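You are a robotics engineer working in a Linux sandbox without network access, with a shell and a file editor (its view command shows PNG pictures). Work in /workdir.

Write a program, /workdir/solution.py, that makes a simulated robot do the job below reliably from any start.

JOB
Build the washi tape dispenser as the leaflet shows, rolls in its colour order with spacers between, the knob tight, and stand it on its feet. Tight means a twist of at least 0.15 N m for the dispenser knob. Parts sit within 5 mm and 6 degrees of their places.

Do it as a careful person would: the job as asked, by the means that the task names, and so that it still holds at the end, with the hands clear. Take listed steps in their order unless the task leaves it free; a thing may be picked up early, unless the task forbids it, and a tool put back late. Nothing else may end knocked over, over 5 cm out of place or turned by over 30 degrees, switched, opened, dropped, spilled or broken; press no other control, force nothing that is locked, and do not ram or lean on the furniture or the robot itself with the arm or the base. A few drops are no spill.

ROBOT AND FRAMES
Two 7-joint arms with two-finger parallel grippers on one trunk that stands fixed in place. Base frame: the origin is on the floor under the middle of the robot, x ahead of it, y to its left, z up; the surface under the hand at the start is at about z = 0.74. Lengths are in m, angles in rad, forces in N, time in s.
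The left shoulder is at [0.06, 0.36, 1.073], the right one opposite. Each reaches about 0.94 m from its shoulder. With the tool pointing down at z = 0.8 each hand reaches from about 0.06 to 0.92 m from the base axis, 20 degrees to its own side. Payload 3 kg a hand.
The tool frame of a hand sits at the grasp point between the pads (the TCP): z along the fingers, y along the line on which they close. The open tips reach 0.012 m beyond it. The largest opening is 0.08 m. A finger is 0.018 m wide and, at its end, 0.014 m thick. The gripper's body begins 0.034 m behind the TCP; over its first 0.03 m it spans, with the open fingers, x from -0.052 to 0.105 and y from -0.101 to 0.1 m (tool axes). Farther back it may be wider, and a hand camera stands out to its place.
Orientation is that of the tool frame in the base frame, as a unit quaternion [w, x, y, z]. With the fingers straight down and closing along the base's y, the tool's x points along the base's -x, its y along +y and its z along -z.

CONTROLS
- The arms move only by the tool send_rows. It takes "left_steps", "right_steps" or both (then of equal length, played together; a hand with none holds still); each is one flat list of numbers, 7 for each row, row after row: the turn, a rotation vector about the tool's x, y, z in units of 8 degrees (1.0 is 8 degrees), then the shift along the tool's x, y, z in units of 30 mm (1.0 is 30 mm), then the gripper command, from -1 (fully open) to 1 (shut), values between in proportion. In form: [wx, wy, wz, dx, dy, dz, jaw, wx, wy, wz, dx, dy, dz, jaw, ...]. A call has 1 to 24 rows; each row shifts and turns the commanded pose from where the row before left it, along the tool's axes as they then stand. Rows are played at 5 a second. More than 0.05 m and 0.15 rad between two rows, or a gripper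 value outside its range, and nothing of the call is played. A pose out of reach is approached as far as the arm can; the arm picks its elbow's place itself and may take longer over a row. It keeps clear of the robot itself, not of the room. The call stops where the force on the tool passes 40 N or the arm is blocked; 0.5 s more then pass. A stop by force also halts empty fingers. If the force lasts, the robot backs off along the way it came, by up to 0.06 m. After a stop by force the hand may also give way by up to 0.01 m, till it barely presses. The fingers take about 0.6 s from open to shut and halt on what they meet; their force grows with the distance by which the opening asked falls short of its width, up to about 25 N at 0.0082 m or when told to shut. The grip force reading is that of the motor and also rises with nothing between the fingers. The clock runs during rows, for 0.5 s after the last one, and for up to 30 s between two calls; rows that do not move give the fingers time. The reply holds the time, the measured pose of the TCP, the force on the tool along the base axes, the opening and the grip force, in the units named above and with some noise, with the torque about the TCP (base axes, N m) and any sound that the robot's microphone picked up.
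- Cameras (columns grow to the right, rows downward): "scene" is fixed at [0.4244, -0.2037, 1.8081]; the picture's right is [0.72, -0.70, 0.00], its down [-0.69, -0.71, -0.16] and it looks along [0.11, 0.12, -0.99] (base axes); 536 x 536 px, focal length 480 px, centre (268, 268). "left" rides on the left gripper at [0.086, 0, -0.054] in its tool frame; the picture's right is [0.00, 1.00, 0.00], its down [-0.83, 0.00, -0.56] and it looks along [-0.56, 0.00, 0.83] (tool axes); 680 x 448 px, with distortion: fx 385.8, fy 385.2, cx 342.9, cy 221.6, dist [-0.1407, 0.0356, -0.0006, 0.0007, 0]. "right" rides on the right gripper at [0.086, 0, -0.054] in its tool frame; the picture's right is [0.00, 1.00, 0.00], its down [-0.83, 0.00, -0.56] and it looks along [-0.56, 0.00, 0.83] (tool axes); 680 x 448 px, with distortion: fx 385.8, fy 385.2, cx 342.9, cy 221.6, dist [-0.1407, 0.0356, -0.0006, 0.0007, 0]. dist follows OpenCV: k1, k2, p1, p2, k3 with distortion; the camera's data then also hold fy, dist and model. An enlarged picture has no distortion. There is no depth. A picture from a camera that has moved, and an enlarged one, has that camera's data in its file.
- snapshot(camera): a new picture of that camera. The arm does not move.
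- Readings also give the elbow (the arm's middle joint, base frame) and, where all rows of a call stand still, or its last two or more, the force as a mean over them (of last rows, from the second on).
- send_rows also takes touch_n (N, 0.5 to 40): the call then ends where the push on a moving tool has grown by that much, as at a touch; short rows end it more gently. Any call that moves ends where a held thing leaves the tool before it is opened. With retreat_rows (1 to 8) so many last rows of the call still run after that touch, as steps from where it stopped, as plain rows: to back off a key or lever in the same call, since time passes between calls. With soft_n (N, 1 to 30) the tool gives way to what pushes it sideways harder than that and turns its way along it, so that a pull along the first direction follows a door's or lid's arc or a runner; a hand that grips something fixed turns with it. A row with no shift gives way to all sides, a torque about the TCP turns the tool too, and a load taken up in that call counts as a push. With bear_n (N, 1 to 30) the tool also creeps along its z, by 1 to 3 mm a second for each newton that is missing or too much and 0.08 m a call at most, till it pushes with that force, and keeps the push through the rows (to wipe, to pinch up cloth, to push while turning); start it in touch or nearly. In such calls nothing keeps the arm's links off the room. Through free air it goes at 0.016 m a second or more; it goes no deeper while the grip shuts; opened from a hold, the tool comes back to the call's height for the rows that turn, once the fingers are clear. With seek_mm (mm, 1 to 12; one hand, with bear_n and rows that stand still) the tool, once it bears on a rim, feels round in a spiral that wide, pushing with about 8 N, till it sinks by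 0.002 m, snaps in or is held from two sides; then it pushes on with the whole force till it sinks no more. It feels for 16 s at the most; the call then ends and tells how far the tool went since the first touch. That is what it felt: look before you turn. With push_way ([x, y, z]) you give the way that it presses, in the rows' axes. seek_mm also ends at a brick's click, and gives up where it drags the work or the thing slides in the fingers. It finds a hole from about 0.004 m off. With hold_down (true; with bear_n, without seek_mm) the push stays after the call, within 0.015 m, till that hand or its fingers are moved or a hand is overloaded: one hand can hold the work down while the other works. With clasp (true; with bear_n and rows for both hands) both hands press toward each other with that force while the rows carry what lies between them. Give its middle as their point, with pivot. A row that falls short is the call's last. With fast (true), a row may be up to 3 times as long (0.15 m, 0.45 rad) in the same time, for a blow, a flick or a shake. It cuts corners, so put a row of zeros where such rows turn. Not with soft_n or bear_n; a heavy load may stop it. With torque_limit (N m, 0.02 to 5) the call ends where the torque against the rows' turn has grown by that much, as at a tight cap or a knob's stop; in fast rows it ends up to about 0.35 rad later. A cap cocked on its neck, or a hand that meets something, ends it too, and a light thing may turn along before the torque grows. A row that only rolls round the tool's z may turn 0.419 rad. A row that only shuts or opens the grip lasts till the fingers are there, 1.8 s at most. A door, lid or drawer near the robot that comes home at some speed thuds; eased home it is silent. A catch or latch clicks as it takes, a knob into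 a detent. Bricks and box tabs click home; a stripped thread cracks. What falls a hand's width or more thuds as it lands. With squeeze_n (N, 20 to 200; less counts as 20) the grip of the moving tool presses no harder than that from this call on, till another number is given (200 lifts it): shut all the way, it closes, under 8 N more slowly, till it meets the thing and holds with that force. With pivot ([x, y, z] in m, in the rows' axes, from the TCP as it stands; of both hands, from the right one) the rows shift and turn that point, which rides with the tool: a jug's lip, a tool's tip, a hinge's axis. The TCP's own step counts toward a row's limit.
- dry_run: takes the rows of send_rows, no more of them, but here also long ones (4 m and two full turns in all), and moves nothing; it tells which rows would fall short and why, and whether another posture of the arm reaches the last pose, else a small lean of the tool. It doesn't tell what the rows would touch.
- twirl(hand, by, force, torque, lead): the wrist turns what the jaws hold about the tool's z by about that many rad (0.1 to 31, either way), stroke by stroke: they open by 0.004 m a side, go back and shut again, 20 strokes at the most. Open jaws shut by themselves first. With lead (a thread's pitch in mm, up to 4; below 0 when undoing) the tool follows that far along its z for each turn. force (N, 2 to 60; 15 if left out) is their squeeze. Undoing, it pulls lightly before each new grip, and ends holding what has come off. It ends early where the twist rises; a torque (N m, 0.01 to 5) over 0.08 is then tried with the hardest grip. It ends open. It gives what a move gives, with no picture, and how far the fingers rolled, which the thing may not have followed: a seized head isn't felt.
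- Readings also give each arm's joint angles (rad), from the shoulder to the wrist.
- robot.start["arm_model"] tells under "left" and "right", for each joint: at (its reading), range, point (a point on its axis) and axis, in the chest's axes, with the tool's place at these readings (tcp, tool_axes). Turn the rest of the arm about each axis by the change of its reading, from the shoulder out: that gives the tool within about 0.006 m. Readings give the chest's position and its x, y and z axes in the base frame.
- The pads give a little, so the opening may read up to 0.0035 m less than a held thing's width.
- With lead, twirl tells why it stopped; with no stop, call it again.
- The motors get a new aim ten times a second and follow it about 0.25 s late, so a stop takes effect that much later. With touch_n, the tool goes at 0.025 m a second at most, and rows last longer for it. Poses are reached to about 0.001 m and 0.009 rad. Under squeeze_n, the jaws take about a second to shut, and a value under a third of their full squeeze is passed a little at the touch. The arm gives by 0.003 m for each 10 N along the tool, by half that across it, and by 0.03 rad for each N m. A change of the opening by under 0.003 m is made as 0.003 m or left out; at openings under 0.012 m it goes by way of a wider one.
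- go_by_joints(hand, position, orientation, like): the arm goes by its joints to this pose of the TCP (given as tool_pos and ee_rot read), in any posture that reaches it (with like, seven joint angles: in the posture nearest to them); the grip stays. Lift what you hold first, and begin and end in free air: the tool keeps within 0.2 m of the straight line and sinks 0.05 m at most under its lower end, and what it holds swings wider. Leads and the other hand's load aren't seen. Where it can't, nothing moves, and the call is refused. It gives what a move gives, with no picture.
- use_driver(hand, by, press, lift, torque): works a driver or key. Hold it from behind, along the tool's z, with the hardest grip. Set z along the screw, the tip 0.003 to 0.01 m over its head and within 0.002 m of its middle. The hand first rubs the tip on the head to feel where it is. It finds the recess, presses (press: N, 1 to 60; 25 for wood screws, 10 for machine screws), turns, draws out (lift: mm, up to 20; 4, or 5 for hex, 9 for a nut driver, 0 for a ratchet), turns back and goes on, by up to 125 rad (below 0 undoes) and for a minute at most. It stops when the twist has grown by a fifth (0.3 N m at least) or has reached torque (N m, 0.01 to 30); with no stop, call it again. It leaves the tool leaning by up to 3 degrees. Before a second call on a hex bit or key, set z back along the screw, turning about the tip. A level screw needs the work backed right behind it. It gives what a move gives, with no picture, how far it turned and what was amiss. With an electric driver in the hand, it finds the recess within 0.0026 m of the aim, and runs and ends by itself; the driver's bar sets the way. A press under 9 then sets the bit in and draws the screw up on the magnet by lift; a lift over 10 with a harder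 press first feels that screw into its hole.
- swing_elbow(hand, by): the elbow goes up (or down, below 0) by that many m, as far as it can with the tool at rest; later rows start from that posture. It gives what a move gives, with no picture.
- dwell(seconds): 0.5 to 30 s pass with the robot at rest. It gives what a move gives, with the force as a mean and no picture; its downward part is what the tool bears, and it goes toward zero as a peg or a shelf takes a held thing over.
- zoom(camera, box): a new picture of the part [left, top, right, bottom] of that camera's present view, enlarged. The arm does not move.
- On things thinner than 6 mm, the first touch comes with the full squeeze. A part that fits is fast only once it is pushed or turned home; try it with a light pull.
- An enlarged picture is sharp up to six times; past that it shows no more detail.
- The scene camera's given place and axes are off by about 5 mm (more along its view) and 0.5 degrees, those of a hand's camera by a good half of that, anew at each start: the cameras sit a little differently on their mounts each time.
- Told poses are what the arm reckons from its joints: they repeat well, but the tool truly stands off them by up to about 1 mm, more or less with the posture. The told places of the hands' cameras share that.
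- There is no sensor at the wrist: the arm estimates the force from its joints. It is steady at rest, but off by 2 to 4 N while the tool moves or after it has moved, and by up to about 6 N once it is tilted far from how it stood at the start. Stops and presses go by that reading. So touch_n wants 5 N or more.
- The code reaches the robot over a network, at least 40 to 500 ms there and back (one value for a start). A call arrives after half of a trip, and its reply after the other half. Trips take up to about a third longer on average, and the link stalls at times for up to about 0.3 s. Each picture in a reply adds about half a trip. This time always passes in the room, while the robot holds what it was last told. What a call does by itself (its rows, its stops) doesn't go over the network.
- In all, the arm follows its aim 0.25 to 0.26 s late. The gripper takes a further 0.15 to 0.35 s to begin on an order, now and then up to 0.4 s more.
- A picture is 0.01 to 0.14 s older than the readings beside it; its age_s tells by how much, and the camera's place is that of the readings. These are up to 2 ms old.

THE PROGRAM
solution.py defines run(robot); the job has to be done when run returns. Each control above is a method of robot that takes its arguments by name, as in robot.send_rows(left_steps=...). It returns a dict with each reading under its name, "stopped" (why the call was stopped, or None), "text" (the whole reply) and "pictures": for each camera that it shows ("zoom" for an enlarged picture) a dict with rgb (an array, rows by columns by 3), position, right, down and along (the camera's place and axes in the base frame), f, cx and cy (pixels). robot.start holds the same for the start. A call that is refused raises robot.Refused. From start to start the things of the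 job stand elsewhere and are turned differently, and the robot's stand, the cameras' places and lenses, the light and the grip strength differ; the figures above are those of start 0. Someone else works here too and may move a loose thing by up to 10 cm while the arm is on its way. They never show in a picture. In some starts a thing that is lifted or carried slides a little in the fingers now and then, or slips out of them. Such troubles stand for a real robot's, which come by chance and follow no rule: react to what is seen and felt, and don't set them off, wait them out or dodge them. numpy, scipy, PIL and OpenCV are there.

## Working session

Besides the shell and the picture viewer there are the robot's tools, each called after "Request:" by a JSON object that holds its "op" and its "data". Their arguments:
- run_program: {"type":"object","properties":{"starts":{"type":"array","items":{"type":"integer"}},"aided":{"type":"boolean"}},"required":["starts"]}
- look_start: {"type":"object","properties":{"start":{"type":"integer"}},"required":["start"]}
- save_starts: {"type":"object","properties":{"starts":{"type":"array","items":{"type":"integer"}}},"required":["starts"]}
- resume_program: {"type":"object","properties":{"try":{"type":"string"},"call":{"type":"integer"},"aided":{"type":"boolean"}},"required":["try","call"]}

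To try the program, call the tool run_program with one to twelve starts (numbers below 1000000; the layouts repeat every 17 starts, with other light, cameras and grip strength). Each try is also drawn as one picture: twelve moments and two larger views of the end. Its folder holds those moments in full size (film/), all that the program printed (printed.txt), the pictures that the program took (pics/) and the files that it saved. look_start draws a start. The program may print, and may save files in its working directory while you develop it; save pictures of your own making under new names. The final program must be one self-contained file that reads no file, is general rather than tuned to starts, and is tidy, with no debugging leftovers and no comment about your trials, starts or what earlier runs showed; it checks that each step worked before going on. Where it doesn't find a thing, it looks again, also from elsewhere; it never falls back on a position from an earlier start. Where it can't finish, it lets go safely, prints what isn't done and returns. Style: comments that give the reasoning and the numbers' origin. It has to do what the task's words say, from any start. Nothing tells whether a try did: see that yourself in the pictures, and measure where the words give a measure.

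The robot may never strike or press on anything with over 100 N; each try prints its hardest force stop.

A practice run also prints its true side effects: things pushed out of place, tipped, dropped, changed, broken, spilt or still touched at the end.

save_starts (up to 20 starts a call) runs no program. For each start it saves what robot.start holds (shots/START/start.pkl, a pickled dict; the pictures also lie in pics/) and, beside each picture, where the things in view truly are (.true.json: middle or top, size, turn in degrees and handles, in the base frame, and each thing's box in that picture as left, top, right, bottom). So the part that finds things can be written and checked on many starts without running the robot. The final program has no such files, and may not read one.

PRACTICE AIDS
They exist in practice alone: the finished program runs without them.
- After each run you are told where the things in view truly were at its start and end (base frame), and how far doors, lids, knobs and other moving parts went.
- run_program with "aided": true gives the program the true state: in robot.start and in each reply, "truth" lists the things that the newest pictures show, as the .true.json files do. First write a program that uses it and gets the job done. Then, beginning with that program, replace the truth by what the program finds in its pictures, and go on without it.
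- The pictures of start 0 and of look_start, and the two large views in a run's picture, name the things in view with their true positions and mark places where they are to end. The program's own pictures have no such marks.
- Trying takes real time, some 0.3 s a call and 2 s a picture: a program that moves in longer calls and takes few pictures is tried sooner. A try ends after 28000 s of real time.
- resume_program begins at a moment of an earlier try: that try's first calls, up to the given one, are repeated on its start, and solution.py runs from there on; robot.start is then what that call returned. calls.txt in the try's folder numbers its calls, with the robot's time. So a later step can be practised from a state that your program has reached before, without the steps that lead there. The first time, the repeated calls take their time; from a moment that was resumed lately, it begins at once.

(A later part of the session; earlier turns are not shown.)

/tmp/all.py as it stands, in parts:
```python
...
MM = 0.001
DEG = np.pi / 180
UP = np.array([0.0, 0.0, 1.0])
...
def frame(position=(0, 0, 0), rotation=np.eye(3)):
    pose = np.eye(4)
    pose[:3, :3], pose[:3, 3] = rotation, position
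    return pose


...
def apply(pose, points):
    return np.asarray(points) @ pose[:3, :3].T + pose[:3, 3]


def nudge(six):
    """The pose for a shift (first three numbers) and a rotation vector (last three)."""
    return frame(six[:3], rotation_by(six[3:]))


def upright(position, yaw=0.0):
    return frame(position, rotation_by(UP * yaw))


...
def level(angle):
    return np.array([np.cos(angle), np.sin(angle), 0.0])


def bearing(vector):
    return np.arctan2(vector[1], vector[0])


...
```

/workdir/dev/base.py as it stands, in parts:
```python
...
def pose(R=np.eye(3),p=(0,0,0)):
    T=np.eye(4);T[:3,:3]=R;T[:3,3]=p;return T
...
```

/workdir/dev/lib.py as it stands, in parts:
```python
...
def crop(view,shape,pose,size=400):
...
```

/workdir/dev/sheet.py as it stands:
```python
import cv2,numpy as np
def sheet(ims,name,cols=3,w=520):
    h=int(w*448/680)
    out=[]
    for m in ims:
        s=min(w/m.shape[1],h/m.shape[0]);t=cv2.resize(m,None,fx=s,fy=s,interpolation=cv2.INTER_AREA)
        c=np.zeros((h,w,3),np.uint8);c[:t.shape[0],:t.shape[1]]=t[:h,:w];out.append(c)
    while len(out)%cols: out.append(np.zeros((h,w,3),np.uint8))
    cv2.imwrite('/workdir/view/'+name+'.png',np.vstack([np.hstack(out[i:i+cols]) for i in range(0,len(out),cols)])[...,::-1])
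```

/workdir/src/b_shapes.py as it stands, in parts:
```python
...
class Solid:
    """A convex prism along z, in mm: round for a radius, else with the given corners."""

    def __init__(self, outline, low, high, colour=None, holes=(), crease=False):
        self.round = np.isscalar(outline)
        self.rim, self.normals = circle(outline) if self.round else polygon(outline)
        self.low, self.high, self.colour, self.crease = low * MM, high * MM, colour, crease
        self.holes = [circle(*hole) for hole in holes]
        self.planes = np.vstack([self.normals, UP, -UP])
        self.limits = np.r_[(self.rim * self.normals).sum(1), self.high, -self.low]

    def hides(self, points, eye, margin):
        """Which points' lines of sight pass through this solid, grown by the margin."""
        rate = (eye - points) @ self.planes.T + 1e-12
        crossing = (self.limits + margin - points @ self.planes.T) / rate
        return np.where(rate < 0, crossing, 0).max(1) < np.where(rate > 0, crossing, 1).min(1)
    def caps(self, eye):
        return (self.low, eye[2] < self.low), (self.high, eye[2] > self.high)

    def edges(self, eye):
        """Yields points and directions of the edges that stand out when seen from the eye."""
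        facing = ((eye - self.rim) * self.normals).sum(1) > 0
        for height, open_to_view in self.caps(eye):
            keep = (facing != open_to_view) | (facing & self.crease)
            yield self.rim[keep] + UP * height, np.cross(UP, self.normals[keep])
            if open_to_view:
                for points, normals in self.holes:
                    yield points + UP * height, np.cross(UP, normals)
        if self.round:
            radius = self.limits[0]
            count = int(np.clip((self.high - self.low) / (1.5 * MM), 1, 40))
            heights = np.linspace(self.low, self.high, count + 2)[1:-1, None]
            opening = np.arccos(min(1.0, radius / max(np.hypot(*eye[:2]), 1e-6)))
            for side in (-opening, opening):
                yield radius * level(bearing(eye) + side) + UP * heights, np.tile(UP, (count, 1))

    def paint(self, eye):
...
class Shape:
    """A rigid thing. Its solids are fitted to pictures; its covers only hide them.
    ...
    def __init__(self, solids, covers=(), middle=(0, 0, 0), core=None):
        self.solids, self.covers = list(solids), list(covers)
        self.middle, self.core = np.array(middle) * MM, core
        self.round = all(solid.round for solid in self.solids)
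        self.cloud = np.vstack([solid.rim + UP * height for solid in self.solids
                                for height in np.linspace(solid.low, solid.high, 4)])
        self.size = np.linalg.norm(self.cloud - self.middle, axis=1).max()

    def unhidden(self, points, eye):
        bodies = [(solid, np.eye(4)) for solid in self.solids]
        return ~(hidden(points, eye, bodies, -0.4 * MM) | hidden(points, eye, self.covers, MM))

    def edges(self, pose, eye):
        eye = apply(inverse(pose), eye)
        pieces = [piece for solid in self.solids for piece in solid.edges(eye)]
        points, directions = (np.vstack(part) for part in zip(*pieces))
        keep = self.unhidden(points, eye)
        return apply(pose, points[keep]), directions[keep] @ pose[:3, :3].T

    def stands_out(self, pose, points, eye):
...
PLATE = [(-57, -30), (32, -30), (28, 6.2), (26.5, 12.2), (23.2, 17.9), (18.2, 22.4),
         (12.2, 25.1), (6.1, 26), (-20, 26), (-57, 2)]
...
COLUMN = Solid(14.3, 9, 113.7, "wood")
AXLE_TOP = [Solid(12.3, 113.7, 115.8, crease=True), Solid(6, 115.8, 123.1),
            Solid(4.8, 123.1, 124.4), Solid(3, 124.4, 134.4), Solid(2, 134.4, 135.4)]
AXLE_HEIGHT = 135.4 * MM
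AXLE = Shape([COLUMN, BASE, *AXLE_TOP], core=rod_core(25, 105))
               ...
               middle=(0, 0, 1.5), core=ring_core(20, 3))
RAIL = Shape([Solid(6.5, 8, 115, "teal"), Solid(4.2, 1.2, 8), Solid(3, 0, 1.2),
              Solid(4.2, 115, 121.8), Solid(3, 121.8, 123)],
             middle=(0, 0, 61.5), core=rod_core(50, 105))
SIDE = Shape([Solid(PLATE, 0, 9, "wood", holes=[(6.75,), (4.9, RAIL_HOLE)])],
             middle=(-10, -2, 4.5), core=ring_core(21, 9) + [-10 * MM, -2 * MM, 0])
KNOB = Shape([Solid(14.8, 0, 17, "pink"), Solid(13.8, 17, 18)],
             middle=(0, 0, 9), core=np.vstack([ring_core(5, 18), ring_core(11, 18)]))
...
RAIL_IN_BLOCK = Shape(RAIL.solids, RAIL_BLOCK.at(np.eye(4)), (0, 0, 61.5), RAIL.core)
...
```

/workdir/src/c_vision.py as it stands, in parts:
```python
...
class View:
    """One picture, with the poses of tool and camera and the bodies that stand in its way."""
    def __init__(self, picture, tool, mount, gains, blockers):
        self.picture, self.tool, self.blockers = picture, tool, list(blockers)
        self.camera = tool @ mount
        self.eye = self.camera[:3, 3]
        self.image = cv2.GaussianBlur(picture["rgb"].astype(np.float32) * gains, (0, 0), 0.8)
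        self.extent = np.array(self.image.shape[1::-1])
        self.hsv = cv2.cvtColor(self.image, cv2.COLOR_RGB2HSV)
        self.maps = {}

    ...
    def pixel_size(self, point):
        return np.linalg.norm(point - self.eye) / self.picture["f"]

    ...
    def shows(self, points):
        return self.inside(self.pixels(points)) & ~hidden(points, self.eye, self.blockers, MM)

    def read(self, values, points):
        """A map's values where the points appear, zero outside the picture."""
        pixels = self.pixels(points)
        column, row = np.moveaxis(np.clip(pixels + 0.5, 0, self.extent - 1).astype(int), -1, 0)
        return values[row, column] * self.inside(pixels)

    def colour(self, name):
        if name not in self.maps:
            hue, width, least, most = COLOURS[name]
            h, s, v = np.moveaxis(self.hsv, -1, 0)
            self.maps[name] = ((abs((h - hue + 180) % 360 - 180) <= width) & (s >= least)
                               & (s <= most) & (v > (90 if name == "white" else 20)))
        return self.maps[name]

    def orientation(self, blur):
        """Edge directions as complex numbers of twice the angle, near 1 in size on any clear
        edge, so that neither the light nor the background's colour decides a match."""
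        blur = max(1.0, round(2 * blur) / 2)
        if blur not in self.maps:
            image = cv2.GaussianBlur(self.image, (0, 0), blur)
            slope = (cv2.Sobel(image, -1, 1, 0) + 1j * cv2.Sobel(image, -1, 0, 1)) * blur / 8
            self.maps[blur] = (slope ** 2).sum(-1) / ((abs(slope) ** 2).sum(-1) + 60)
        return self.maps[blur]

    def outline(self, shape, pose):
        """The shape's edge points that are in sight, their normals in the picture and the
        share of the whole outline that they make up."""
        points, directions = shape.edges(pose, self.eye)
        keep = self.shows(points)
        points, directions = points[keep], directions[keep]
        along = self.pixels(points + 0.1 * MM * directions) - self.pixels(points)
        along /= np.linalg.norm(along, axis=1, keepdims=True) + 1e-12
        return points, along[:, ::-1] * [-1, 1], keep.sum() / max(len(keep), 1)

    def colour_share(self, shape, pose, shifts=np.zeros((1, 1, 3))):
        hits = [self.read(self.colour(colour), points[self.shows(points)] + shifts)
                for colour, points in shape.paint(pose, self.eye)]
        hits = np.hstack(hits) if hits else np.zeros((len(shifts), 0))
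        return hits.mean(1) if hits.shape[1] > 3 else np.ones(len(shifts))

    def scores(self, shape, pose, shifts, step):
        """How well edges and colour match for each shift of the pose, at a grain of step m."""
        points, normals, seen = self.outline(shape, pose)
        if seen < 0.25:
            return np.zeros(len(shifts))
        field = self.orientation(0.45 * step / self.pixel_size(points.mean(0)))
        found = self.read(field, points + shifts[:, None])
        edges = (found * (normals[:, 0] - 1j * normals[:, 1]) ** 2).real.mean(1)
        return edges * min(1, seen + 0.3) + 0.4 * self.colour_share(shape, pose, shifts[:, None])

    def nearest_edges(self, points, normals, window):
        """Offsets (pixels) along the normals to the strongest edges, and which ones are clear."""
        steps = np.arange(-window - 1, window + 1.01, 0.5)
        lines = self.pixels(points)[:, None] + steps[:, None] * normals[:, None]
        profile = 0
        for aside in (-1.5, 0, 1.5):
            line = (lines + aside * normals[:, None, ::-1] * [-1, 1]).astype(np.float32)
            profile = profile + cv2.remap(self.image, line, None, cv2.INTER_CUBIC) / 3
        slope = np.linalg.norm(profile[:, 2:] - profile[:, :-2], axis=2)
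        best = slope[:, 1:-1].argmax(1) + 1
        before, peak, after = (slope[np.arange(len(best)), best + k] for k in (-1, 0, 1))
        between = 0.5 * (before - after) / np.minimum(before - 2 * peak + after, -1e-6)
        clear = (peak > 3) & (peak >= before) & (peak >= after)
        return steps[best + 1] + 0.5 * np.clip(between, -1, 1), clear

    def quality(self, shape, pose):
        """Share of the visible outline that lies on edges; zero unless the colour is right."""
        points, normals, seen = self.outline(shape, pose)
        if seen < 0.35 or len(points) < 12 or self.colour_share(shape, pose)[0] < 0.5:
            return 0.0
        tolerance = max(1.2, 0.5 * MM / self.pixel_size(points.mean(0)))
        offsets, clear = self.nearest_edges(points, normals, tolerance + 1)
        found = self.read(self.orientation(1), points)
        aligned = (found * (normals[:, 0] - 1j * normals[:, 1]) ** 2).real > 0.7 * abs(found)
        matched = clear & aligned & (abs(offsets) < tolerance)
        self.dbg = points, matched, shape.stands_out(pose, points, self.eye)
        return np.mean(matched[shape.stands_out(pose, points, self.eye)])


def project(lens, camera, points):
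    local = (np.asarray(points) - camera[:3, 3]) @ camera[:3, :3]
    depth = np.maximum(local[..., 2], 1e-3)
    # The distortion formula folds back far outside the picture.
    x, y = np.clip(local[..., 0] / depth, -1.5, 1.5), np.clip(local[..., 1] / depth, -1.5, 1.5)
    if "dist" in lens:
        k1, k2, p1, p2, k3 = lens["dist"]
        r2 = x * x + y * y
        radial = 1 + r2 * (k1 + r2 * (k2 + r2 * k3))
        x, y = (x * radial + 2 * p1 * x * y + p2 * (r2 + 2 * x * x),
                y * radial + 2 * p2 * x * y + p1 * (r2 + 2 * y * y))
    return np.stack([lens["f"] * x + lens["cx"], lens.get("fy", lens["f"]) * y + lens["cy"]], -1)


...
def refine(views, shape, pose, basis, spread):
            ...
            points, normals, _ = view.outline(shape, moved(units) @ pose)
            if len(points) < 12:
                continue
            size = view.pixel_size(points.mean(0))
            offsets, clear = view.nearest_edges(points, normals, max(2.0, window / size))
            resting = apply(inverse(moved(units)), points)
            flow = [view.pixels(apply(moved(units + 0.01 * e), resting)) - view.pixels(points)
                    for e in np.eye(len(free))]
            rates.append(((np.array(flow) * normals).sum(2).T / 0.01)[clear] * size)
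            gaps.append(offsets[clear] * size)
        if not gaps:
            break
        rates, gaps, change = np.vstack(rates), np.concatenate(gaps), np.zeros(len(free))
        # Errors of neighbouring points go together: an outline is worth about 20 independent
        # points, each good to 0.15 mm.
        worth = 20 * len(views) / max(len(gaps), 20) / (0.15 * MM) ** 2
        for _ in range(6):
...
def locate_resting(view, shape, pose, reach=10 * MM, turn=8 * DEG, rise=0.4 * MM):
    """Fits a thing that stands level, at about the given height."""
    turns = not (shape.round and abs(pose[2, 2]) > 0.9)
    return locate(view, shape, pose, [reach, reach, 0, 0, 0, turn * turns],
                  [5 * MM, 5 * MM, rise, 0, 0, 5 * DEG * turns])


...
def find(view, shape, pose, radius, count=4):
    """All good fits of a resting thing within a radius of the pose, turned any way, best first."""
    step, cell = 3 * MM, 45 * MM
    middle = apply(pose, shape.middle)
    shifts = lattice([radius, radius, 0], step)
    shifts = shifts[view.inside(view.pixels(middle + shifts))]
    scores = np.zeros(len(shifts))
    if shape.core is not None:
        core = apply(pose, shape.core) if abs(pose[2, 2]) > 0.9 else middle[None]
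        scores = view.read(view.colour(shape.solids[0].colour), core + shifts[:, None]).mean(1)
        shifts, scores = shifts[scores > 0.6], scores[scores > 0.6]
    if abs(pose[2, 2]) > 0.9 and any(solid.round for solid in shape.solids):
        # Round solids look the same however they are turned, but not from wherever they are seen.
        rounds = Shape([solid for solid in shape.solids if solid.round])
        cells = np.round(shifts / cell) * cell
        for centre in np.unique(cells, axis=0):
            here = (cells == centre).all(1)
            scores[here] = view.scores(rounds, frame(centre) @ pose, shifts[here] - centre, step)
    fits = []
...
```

View /workdir/view/b.png

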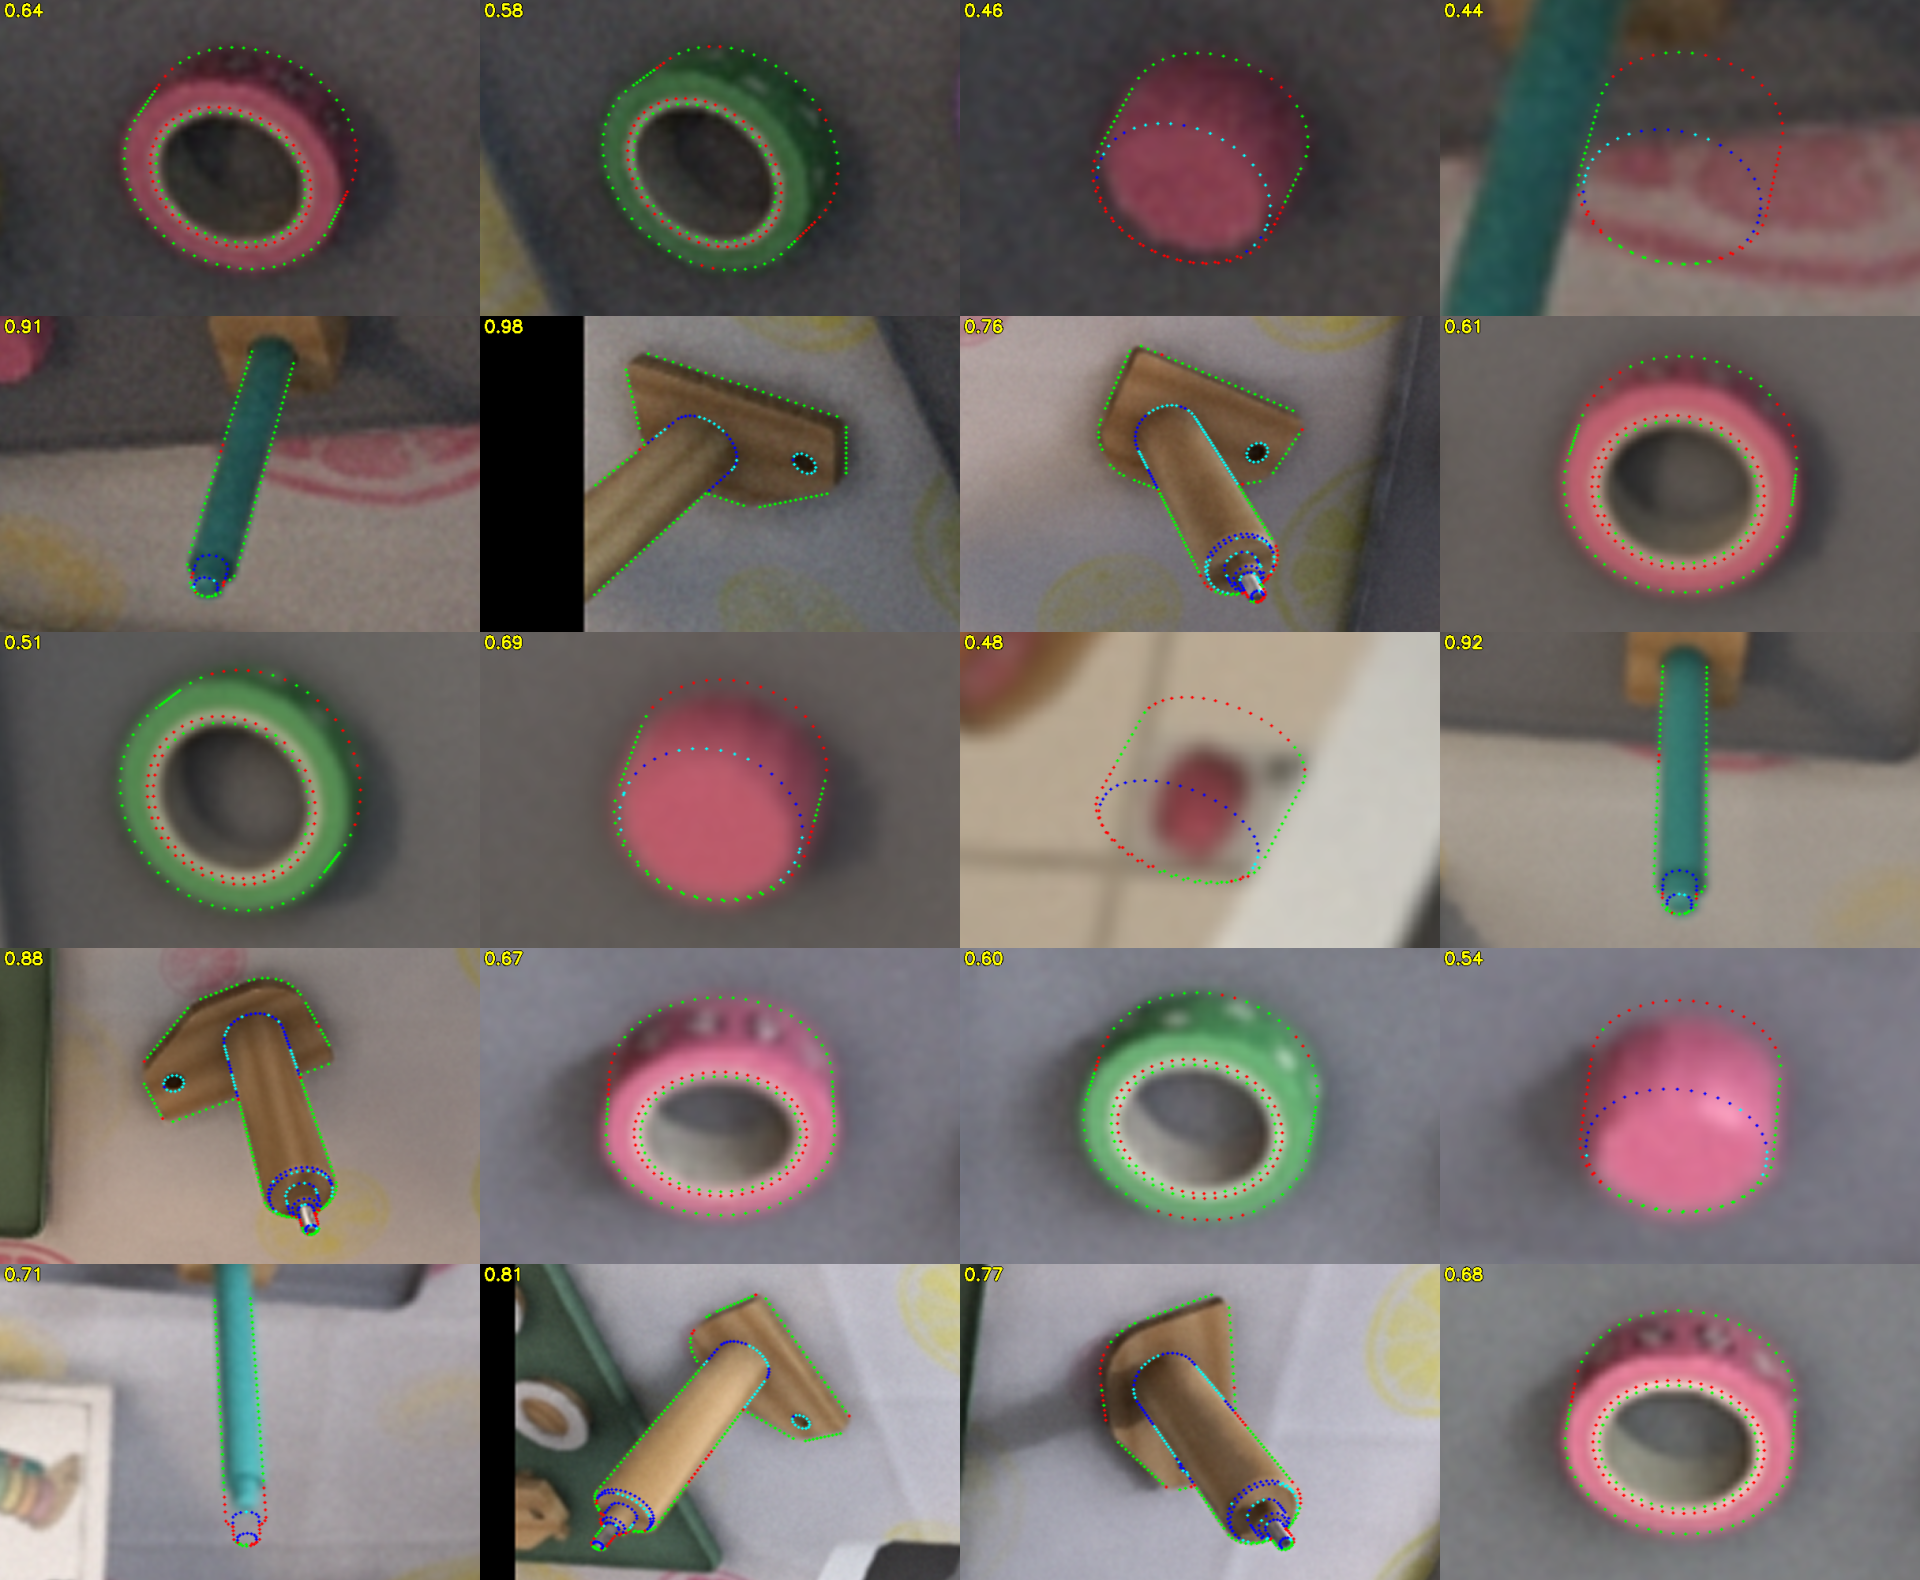

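```bash
cd /workdir/src && python - <<'EOF'
s=open('b_shapes.py').read()
s=s.replace('''        """Yields points and directions of the edges that stand out when seen from the eye."""
        facing = ((eye - self.rim) * self.normals).sum(1) > 0
        for height, open_to_view in self.caps(eye):
            keep = (facing != open_to_view) | (facing & self.crease)
            yield self.rim[keep] + UP * height, np.cross(UP, self.normals[keep])
            if open_to_view:
                for points, normals in self.holes:
                    yield points + UP * height, np.cross(UP, normals)
''','''        """Yields the edges as seen from the eye: points, directions and the way out of the solid."""
        facing = ((eye - self.rim) * self.normals).sum(1) > 0
        for height, open_to_view in self.caps(eye):
            keep = (facing != open_to_view) | (facing & self.crease)
            yield self.rim[keep] + UP * height, np.cross(UP, self.normals[keep]), self.normals[keep]
            if open_to_view:
                for points, normals in self.holes:
                    yield points + UP * height, np.cross(UP, normals), -normals
''')
s=s.replace('''                yield radius * level(bearing(eye) + side) + UP * heights, np.tile(UP, (count, 1))
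''','''                outward = np.tile(level(bearing(eye) + side), (count, 1))
                yield radius * outward + UP * heights, np.tile(UP, (count, 1)), outward
''')
s=s.replace('''        points, directions = (np.vstack(part) for part in zip(*pieces))
        keep = self.unhidden(points, eye)
        return apply(pose, points[keep]), directions[keep] @ pose[:3, :3].T
''','''        points, *vectors = (np.vstack(part) for part in zip(*pieces))
        keep = self.unhidden(points, eye)
        return apply(pose, points[keep]), *(vector[keep] @ pose[:3, :3].T for vector in vectors)
''')
s=s.replace('''        self.round = all(solid''','''        self.colour = self.solids[0].colour
        self.round = all(solid''')
open('b_shapes.py','w').write(s)
s=open('c_vision.py').read()
s=s.replace('''        self.image = cv2.GaussianBlur(picture["rgb"].astype(np.float32) * gains, (0, 0), 0.8)
        self.extent = np.array(self.image.shape[1::-1])
        self.hsv = cv2.cvtColor(self.image, cv2.COLOR_RGB2HSV)
''','''        image = cv2.GaussianBlur((picture["rgb"] * gains).astype(np.float32), (0, 0), 0.8)
        self.extent = np.array(image.shape[1::-1])
        self.hsv = cv2.cvtColor(image, cv2.COLOR_RGB2HSV)
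        # Shadows change brightness alone, so for edges it counts less than colour.
        self.image = image - 0.6 * image.mean(2, keepdims=True)
''')
s=s.replace('''    def orientation(self, blur):
        """Edge directions as complex numbers of twice the angle, near 1 in size on any clear
        edge, so that neither the light nor the background's colour decides a match."""
        blur = max(1.0, round(2 * blur) / 2)
        if blur not in self.maps:
            image = cv2.GaussianBlur(self.image, (0, 0), blur)
            slope = (cv2.Sobel(image, -1, 1, 0) + 1j * cv2.Sobel(image, -1, 0, 1)) * blur / 8
            self.maps[blur] = (slope ** 2).sum(-1) / ((abs(slope) ** 2).sum(-1) + 60)
        return self.maps[blur]
''','''    def orientation(self, blur):
        """Edge directions as complex numbers of twice the angle, near 1 in size on any clear
        edge, so that neither the light nor the background's colour decides a match."""
        if blur not in self.maps:
            slope = slopes(self.image, blur)
            self.maps[blur] = (slope ** 2).sum(-1) / ((abs(slope) ** 2).sum(-1) + 150)
        return self.maps[blur]

    def border(self, colour, blur):
        """The direction in which a colour ends, as complex numbers."""
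        if (colour, blur) not in self.maps:
            self.maps[colour, blur] = -slopes(self.colour(colour).astype(np.float32), blur)
        return self.maps[colour, blur]
''')
s=s.replace('''        """The shape's edge points that are in sight, their normals in the picture and the
        share of the whole outline that they make up."""
        points, directions = shape.edges(pose, self.eye)
        keep = self.shows(points)
        points, directions = points[keep], directions[keep]
        along = self.pixels(points + 0.1 * MM * directions) - self.pixels(points)
        along /= np.linalg.norm(along, axis=1, keepdims=True) + 1e-12
        return points, along[:, ::-1] * [-1, 1], keep.sum() / max(len(keep), 1)
''','''        """The shape's edge points that are in sight, their outward normals in the picture as
        complex numbers, and the share of the whole outline that they make up."""
        points, *vectors = shape.edges(pose, self.eye)
        keep = self.shows(points)
        points = points[keep]
        along, outward = ((self.pixels(points + 0.1 * MM * vector[keep]) - self.pixels(points))
                          @ [1, 1j] for vector in vectors)
        normals = 1j * along / (abs(along) + 1e-12)
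        normals *= np.where((outward * normals.conj()).real < 0, -1, 1)
        return points, normals, keep.sum() / max(len(keep), 1)
''')
s=s.replace('''        field = self.orientation(0.45 * step / self.pixel_size(points.mean(0)))
        found = self.read(field, points + shifts[:, None])
        edges = (found * (normals[:, 0] - 1j * normals[:, 1]) ** 2).real.mean(1)
        return edges * min(1, seen + 0.3) + 0.4 * self.colour_share(shape, pose, shifts[:, None])
''','''        blur = max(1, round(0.45 * step / self.pixel_size(points.mean(0))))
        pixels = self.pixels(points + shifts[:, None])
        match = self.read(self.orientation(blur), pixels) * normals.conj() ** 2
        if shape.colour:
            match += self.read(self.border(shape.colour, blur), pixels) * normals.conj()
        return (match.real.mean(1) * min(1, seen + 0.3)
                + 0.4 * self.colour_share(shape, pose, shifts[:, None]))
''')
s=s.replace('''    def read(self, values, points):
        """A map's values where the points appear, zero outside the picture."""
        pixels = self.pixels(points)
''','''    def read(self, values, pixels):
        """A map's values at these pixels, zero outside the picture."""
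''')
s=s.replace("self.read(self.colour(colour), points[self.shows(points)] + shifts)","self.read(self.colour(colour), self.pixels(points[self.shows(points)] + shifts))")
s=s.replace('''        lines = self.pixels(points)[:, None] + steps[:, None] * normals[:, None]
        profile = 0
        for aside in (-1.5, 0, 1.5):
            line = (lines + aside * normals[:, None, ::-1] * [-1, 1]).astype(np.float32)
            profile = profile + cv2.remap(self.image, line, None, cv2.INTER_CUBIC) / 3
''','''        profile = 0
        for aside in (-1.5j, 0, 1.5j):
            line = (self.pixels(points) @ [1, 1j])[:, None] + (steps + aside) * normals[:, None]
            profile = profile + cv2.remap(self.image, np.float32(line.real), np.float32(line.imag),
                                          cv2.INTER_CUBIC) / 3
''')
s=s.replace("clear = (peak > 3)","clear = (peak > 2)")
s=s.replace('''        found = self.read(self.orientation(1), points)
        aligned = (found * (normals[:, 0] - 1j * normals[:, 1]) ** 2).real > 0.7 * abs(found)
''','''        found = self.read(self.orientation(1), self.pixels(points))
        aligned = (found * normals.conj() ** 2).real > 0.7 * abs(found)
''')
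s=s.replace("self.colour_share(shape, pose)[0] < 0.5","self.colour_share(shape, pose)[0] < 0.6")
s=s.replace("rates.append(((np.array(flow) * normals).sum(2).T / 0.01)[clear] * size)","rates.append((np.array(flow) @ [1, 1j] * normals.conj()).real.T[clear] * size / 0.01)")
s=s.replace('''        scores = view.read(view.colour(shape.solids[0].colour), core + shifts[:, None]).mean(1)
''','''        scores = view.read(view.colour(shape.colour), view.pixels(core + shifts[:, None])).mean(1)
''')
s=s.replace('''def project(lens''','''def slopes(image, blur):
    """Gradients as complex numbers, scaled so that a step reads as its height."""
    image = cv2.GaussianBlur(image, (0, 0), blur)
    return (cv2.Sobel(image, -1, 1, 0) + 1j * cv2.Sobel(image, -1, 0, 1)) * (2.5 * blur / 8)


def project(lens''')
open('c_vision.py','w').write(s)
EOF
cd ../dev && python t_find.py 7 9 11 14 12 && cat > t_close.py <<'EOF'
from lib import *
MOUNT=frame([.086,0,-.054],np.array([[0,1,0],[-.827,0,-.562],[-.562,0,.827]]).T)
cal=pickle.load(open('cal1.pkl','rb'))
s=pickle.load(open(f'/workdir/shots/1/start.pkl','rb'))
def gains(pic):
    px=pic['rgb'][:300].reshape(-1,3).astype(np.float32);v=px.sum(1);m=np.median(px[v>np.percentile(v,70)],0);return (200/m).astype(np.float32)
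def mk(l,blockers=[]):
    p=l[3];c=cal[l[1],1];tool=frame(l[2][:3,3],np.array([p['right'],p['down'],p['along']]).T@MOUNT[:3,:3].T)
    return View(p,tool,MOUNT@nudge(c[:6]*1e-3),gains(s['pictures'][l[1]]),blockers)
if __name__=='__main__':
    log=pickle.load(open('/workdir/runs/003_start1/log.pkl','rb'));cr=[]
    for i,sh,T in [(i,KNOB,upright([.672,.33,.7445])) for i in (41,43,45)]+[(i,RAIL_IN_BLOCK,upright([.663,.425,.7485])) for i in (46,47,53)]+[(i,AXLE,upright([.544,.097,.74],141*DEG)) for i in (20,21,29)]+[(i,SIDE,upright([.6835,-.191,.752],-96*DEG)) for i in (1,7,9)]:
        v=mk(log[i]);T,q=locate_resting(v,sh,T);print(i,T[:3,3]*1e3,np.degrees(bearing(T[:3,0])).round(1),q);cr.append(crop(v,sh,T))
    sheet(cr,'b',3,608)
EOF
python t_close.py
```

```text
7 left 2.2s pink:0.67(6) orange:0.68(5) yellow:0.84(7) green:0.66(6) blue:0.71(6) purple:0.60(6) knob:0.52(8),0.44(101) rail:0.94(6) axle:0.99(8) tray 0.62 []
7 right 3.1s spacer:1.00(3),1.00(3),0.98(3),0.97(3),0.96(3) side:0.90(4),0.45(289) axle:0.80(3) tray 0.76 [(3, 0)]
9 left 2.3s pink:0.56(2) orange:0.71(2) yellow:0.70(2) green:0.65(3) blue:0.79(2) purple:0.60(2) knob:0.76(2) rail:0.93(2) axle: tray 0.60 [(2, 0)]
9 right 3.0s spacer:1.00(3),1.00(2),1.00(3),0.99(4),0.99(4) side:0.88(4),0.59(226) axle:0.86(4) tray 0.71 []
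11 left 2.2s pink:0.77(5) orange:0.78(4) yellow:0.83(5) green:0.74(4) blue:0.79(4) purple:0.70(4) knob:0.73(7) rail:0.97(6),0.71(17) axle:0.86(5) tray 0.60 []
11 right 2.9s spacer:1.00(1),0.99(2),0.97(2),0.96(1),0.94(1) side:0.94(2) axle:0.82(2) tray 0.66 [(2, 0)]
14 left 2.0s pink:0.68(3) orange:0.76(2) yellow:0.86(3) green:0.78(3) blue:0.77(3) purple:0.70(3) knob:0.73(6) rail:0.70(3) axle:0.79(4) tray 0.53 [(4, 0)]
14 right 2.5s spacer:1.00(3),1.00(3),0.96(3),0.94(5),0.94(4) side:0.87(5),0.48(215) axle:0.82(2) tray 0.81 []
12 left 2.0s pink:0.71(2) orange:0.77(1) yellow:0.81(3) green:0.76(3) blue:0.73(2) purple:0.74(3) knob:0.76(3) rail:0.89(3) axle:0.98(4) tray 0.53 []
12 right 3.2s spacer:0.91(2),0.88(2),0.87(2),0.87(2),0.87(2) side:0.91(2) axle:0.85(2) tray 0.70 [(2, 0)]
41 [672.2124 328.6634 744.258 ] 0.0 0.6973684210526315
43 [672.9315 329.7776 744.4335] 0.0 0.7424242424242424
45 [671.7205 329.2599 744.1495] 0.0 0.7073170731707317
46 [664.1095 423.5125 748.2362] 0.0 0.9523809523809523
47 [664.2041 423.6796 748.4648] 0.0 1.0
53 [664.1568 423.6291 748.342 ] 0.0 0.9512195121951219
20 [544.1242  97.4633 739.85  ] 141.2 0.8650793650793651
21 [544.1623  97.579  740.0543] 141.5 0.9016393442622951
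29 [543.8079  97.4619 740.0507] 146.3 0.8170731707317073
1 [ 683.4505 -190.6945  750.5811] -95.8 0.9642857142857143
7 [ 683.3273 -190.9548  750.9784] -95.8 0.9732142857142857
9 [ 683.5494 -190.4026  751.2534] -95.7 0.9910714285714286
```

View /workdir/view/b.png

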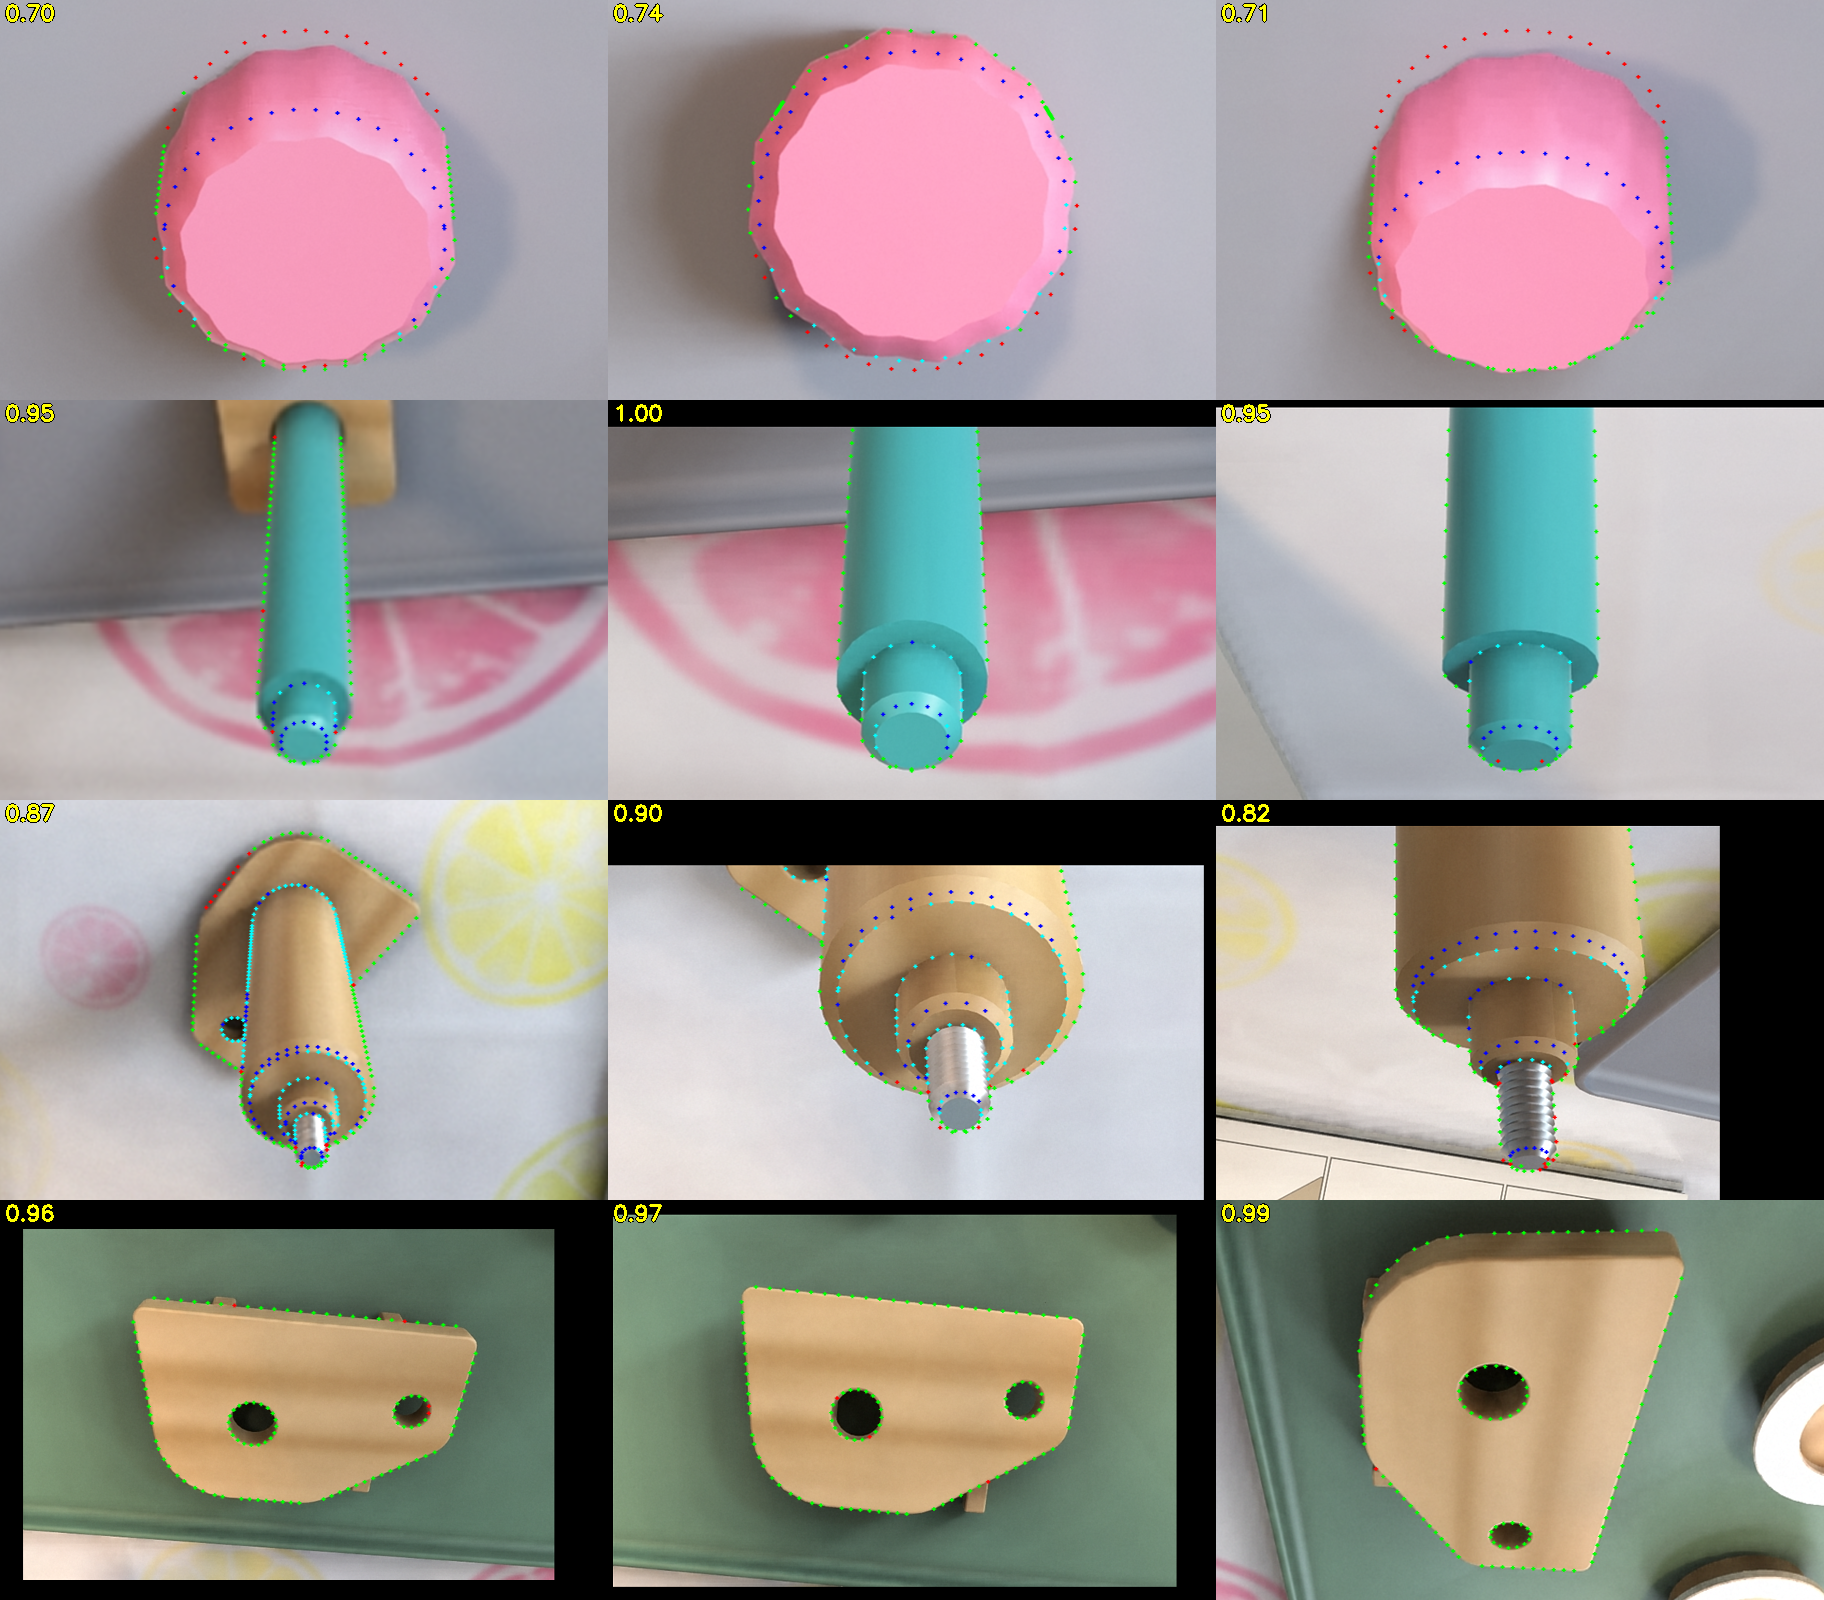

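```bash
cd /workdir/src && python - <<'EOF'
s=open('b_shapes.py').read()
s=s.replace('''    """A convex prism along z, in mm: round for a radius, else with the given corners."""

    def __init__(self, outline, low, high, colour=None, holes=(), crease=False):
''','''    """A convex prism along z, in mm: round for a radius, else with the given corners.

    A chamfer is a prism of its smaller radius; only the rim at its free end is a real edge.
    """

    def __init__(self, outline, low, high, colour=None, holes=(), chamfer=None):
''')
s=s.replace("self.low, self.high, self.colour, self.crease = low * MM, high * MM, colour, crease","self.low, self.high, self.colour, self.chamfer = low * MM, high * MM, colour, chamfer")
s=s.replace('''        return (self.low, eye[2] < self.low), (self.high, eye[2] > self.high)
''','''        """The height of each end and whether its face is turned to the eye."""
        caps = {"low": (self.low, eye[2] < self.low), "high": (self.high, eye[2] > self.high)}
        return [caps[self.chamfer]] if self.chamfer else caps.values()
''')
s=s.replace("keep = (facing != open_to_view) | (facing & self.crease)","keep = (facing != open_to_view) | (facing & bool(self.chamfer))")
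s=s.replace("        if self.round:\n            radius","        if self.round and not self.chamfer:\n            radius")
s=s.replace('''AXLE_TOP = [Solid(12.3, 113.7, 115.8, crease=True), Solid(6, 115.8, 123.1),
            Solid(4.8, 123.1, 124.4), Solid(3, 124.4, 134.4), Solid(2, 134.4, 135.4)]''','''AXLE_TOP = [Solid(12.3, 113.7, 115.8, chamfer="high"),
            Solid(6, 115.8, 123.1), Solid(4.8, 123.1, 124.4, chamfer="high"),
            Solid(3, 124.4, 134.4), Solid(2, 134.4, 135.4, chamfer="high")]''')
s=s.replace('''RAIL = Shape([Solid(6.5, 8, 115, "teal"), Solid(4.2, 1.2, 8), Solid(3, 0, 1.2),
              Solid(4.2, 115, 121.8), Solid(3, 121.8, 123)],''','''RAIL = Shape([Solid(6.5, 8, 115, "teal"), Solid(4.2, 1.2, 8), Solid(3, 0, 1.2, chamfer="low"),
              Solid(4.2, 115, 121.8), Solid(3, 121.8, 123, chamfer="high")],''')
open('b_shapes.py','w').write(s)
EOF
cd ../dev && cat > t_geo.py <<'EOF'
from t_close import *
def geofit(views,make,x0,wins=(1.2,.8,.5,.4),prior=None):
    """make(x)->list per view of (shape,pose)"""
    x=np.array(x0,float)
    for w in wins:
        E=[]
        for v,(sh,T) in zip(views,make(x)):
            P,N,_=v.outline(sh,T);sz=v.pixel_size(P.mean(0));o,c=v.nearest_edges(P,N,w*MM/sz)
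            E.append((((v.pixels(P)@[1,1j])+o*N)[c],N[c],sz))
        def res(x):
            r=[]
            for v,(sh,T),(e,N,sz) in zip(views,make(x),E):
                P,M,_=v.outline(sh,T);u=v.pixels(P)@[1,1j];k=(abs(e[:,None]-u[None])+20*abs(N[:,None]-M[None])).argmin(1)
                r.append(((u[k]-e)*M[k].conj()).real*sz*1e3)
            return np.concatenate(r+([prior(x)] if prior else []))
        r=least_squares(res,x,loss='cauchy',f_scale=.3*w,diff_step=None,x_scale=1,max_nfev=10,jac=lambda x:np.array([np.clip((res(x+.02*e)-res(x-.02*e))/.04,-60,60) for e in np.eye(len(x))]).T);x=r.x
    print(x.round(2),'med',np.median(abs(r.fun)).round(3));return x
if __name__=='__main__':
    log=pickle.load(open('/workdir/runs/003_start1/log.pkl','rb'));l5=pickle.load(open('/workdir/runs/005_start1/log.pkl','rb'))
    V=[mk(log[i]) for i in (41,43,45)]
    def make(x):
        sh=Shape([Solid(x[2],x[3],x[4],'pink'),Solid(x[5],x[4],x[6],chamfer='high')],middle=(0,0,9))
        return [(sh,upright([x[0]*MM,x[1]*MM,.7443]))]*3
    x=geofit(V,make,[672.9,329.2,14.6,3,16,12.4,18]);cr=[crop(v,*m) for v,m in zip(V,make(x))]
    V=[mk(log[i]) for i in (1,3,5,7,9)]
    def make(x):
        O=np.array(PLATE,float);O=(O-[-12.5,-2])*[1-x[3]/44.5,1-x[4]/28]+[-12.5,-2]+x[12:14]
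        sh=Shape([Solid(O,x[5],x[6],'wood'),Solid(O*.9,4,x[7],holes=[(x[8],),(x[9],x[10:12])],chamfer='high')])
        sh.solids[1].rim=sh.solids[1].rim[:0];sh.solids[1].normals=sh.solids[1].normals[:0]
        sh.unhidden=lambda p,e:np.ones(len(p),bool)
        return [(sh,upright([x[0]*MM,x[1]*MM,.752],x[2]/50))]*5
    x=geofit(V,make,[683.4,-190.7,-95.8*DEG*50,0,0,0,8.8,9,6.75,4.9,-44,-8,0,0])
    cr+=[crop(v,*m) for v,m in zip(V,make(x))]
    sheet(cr,'b',3,608)
EOF
python t_geo.py
```

```text
[672.49 329.05  14.55   2.4   16.24  12.2   19.08] med 0.152
[ 683.35 -190.68  -83.55    0.07    0.06   -0.2     7.81    8.14    6.76    4.99  -43.91   -8.02    0.16    0.03] med 0.072
```

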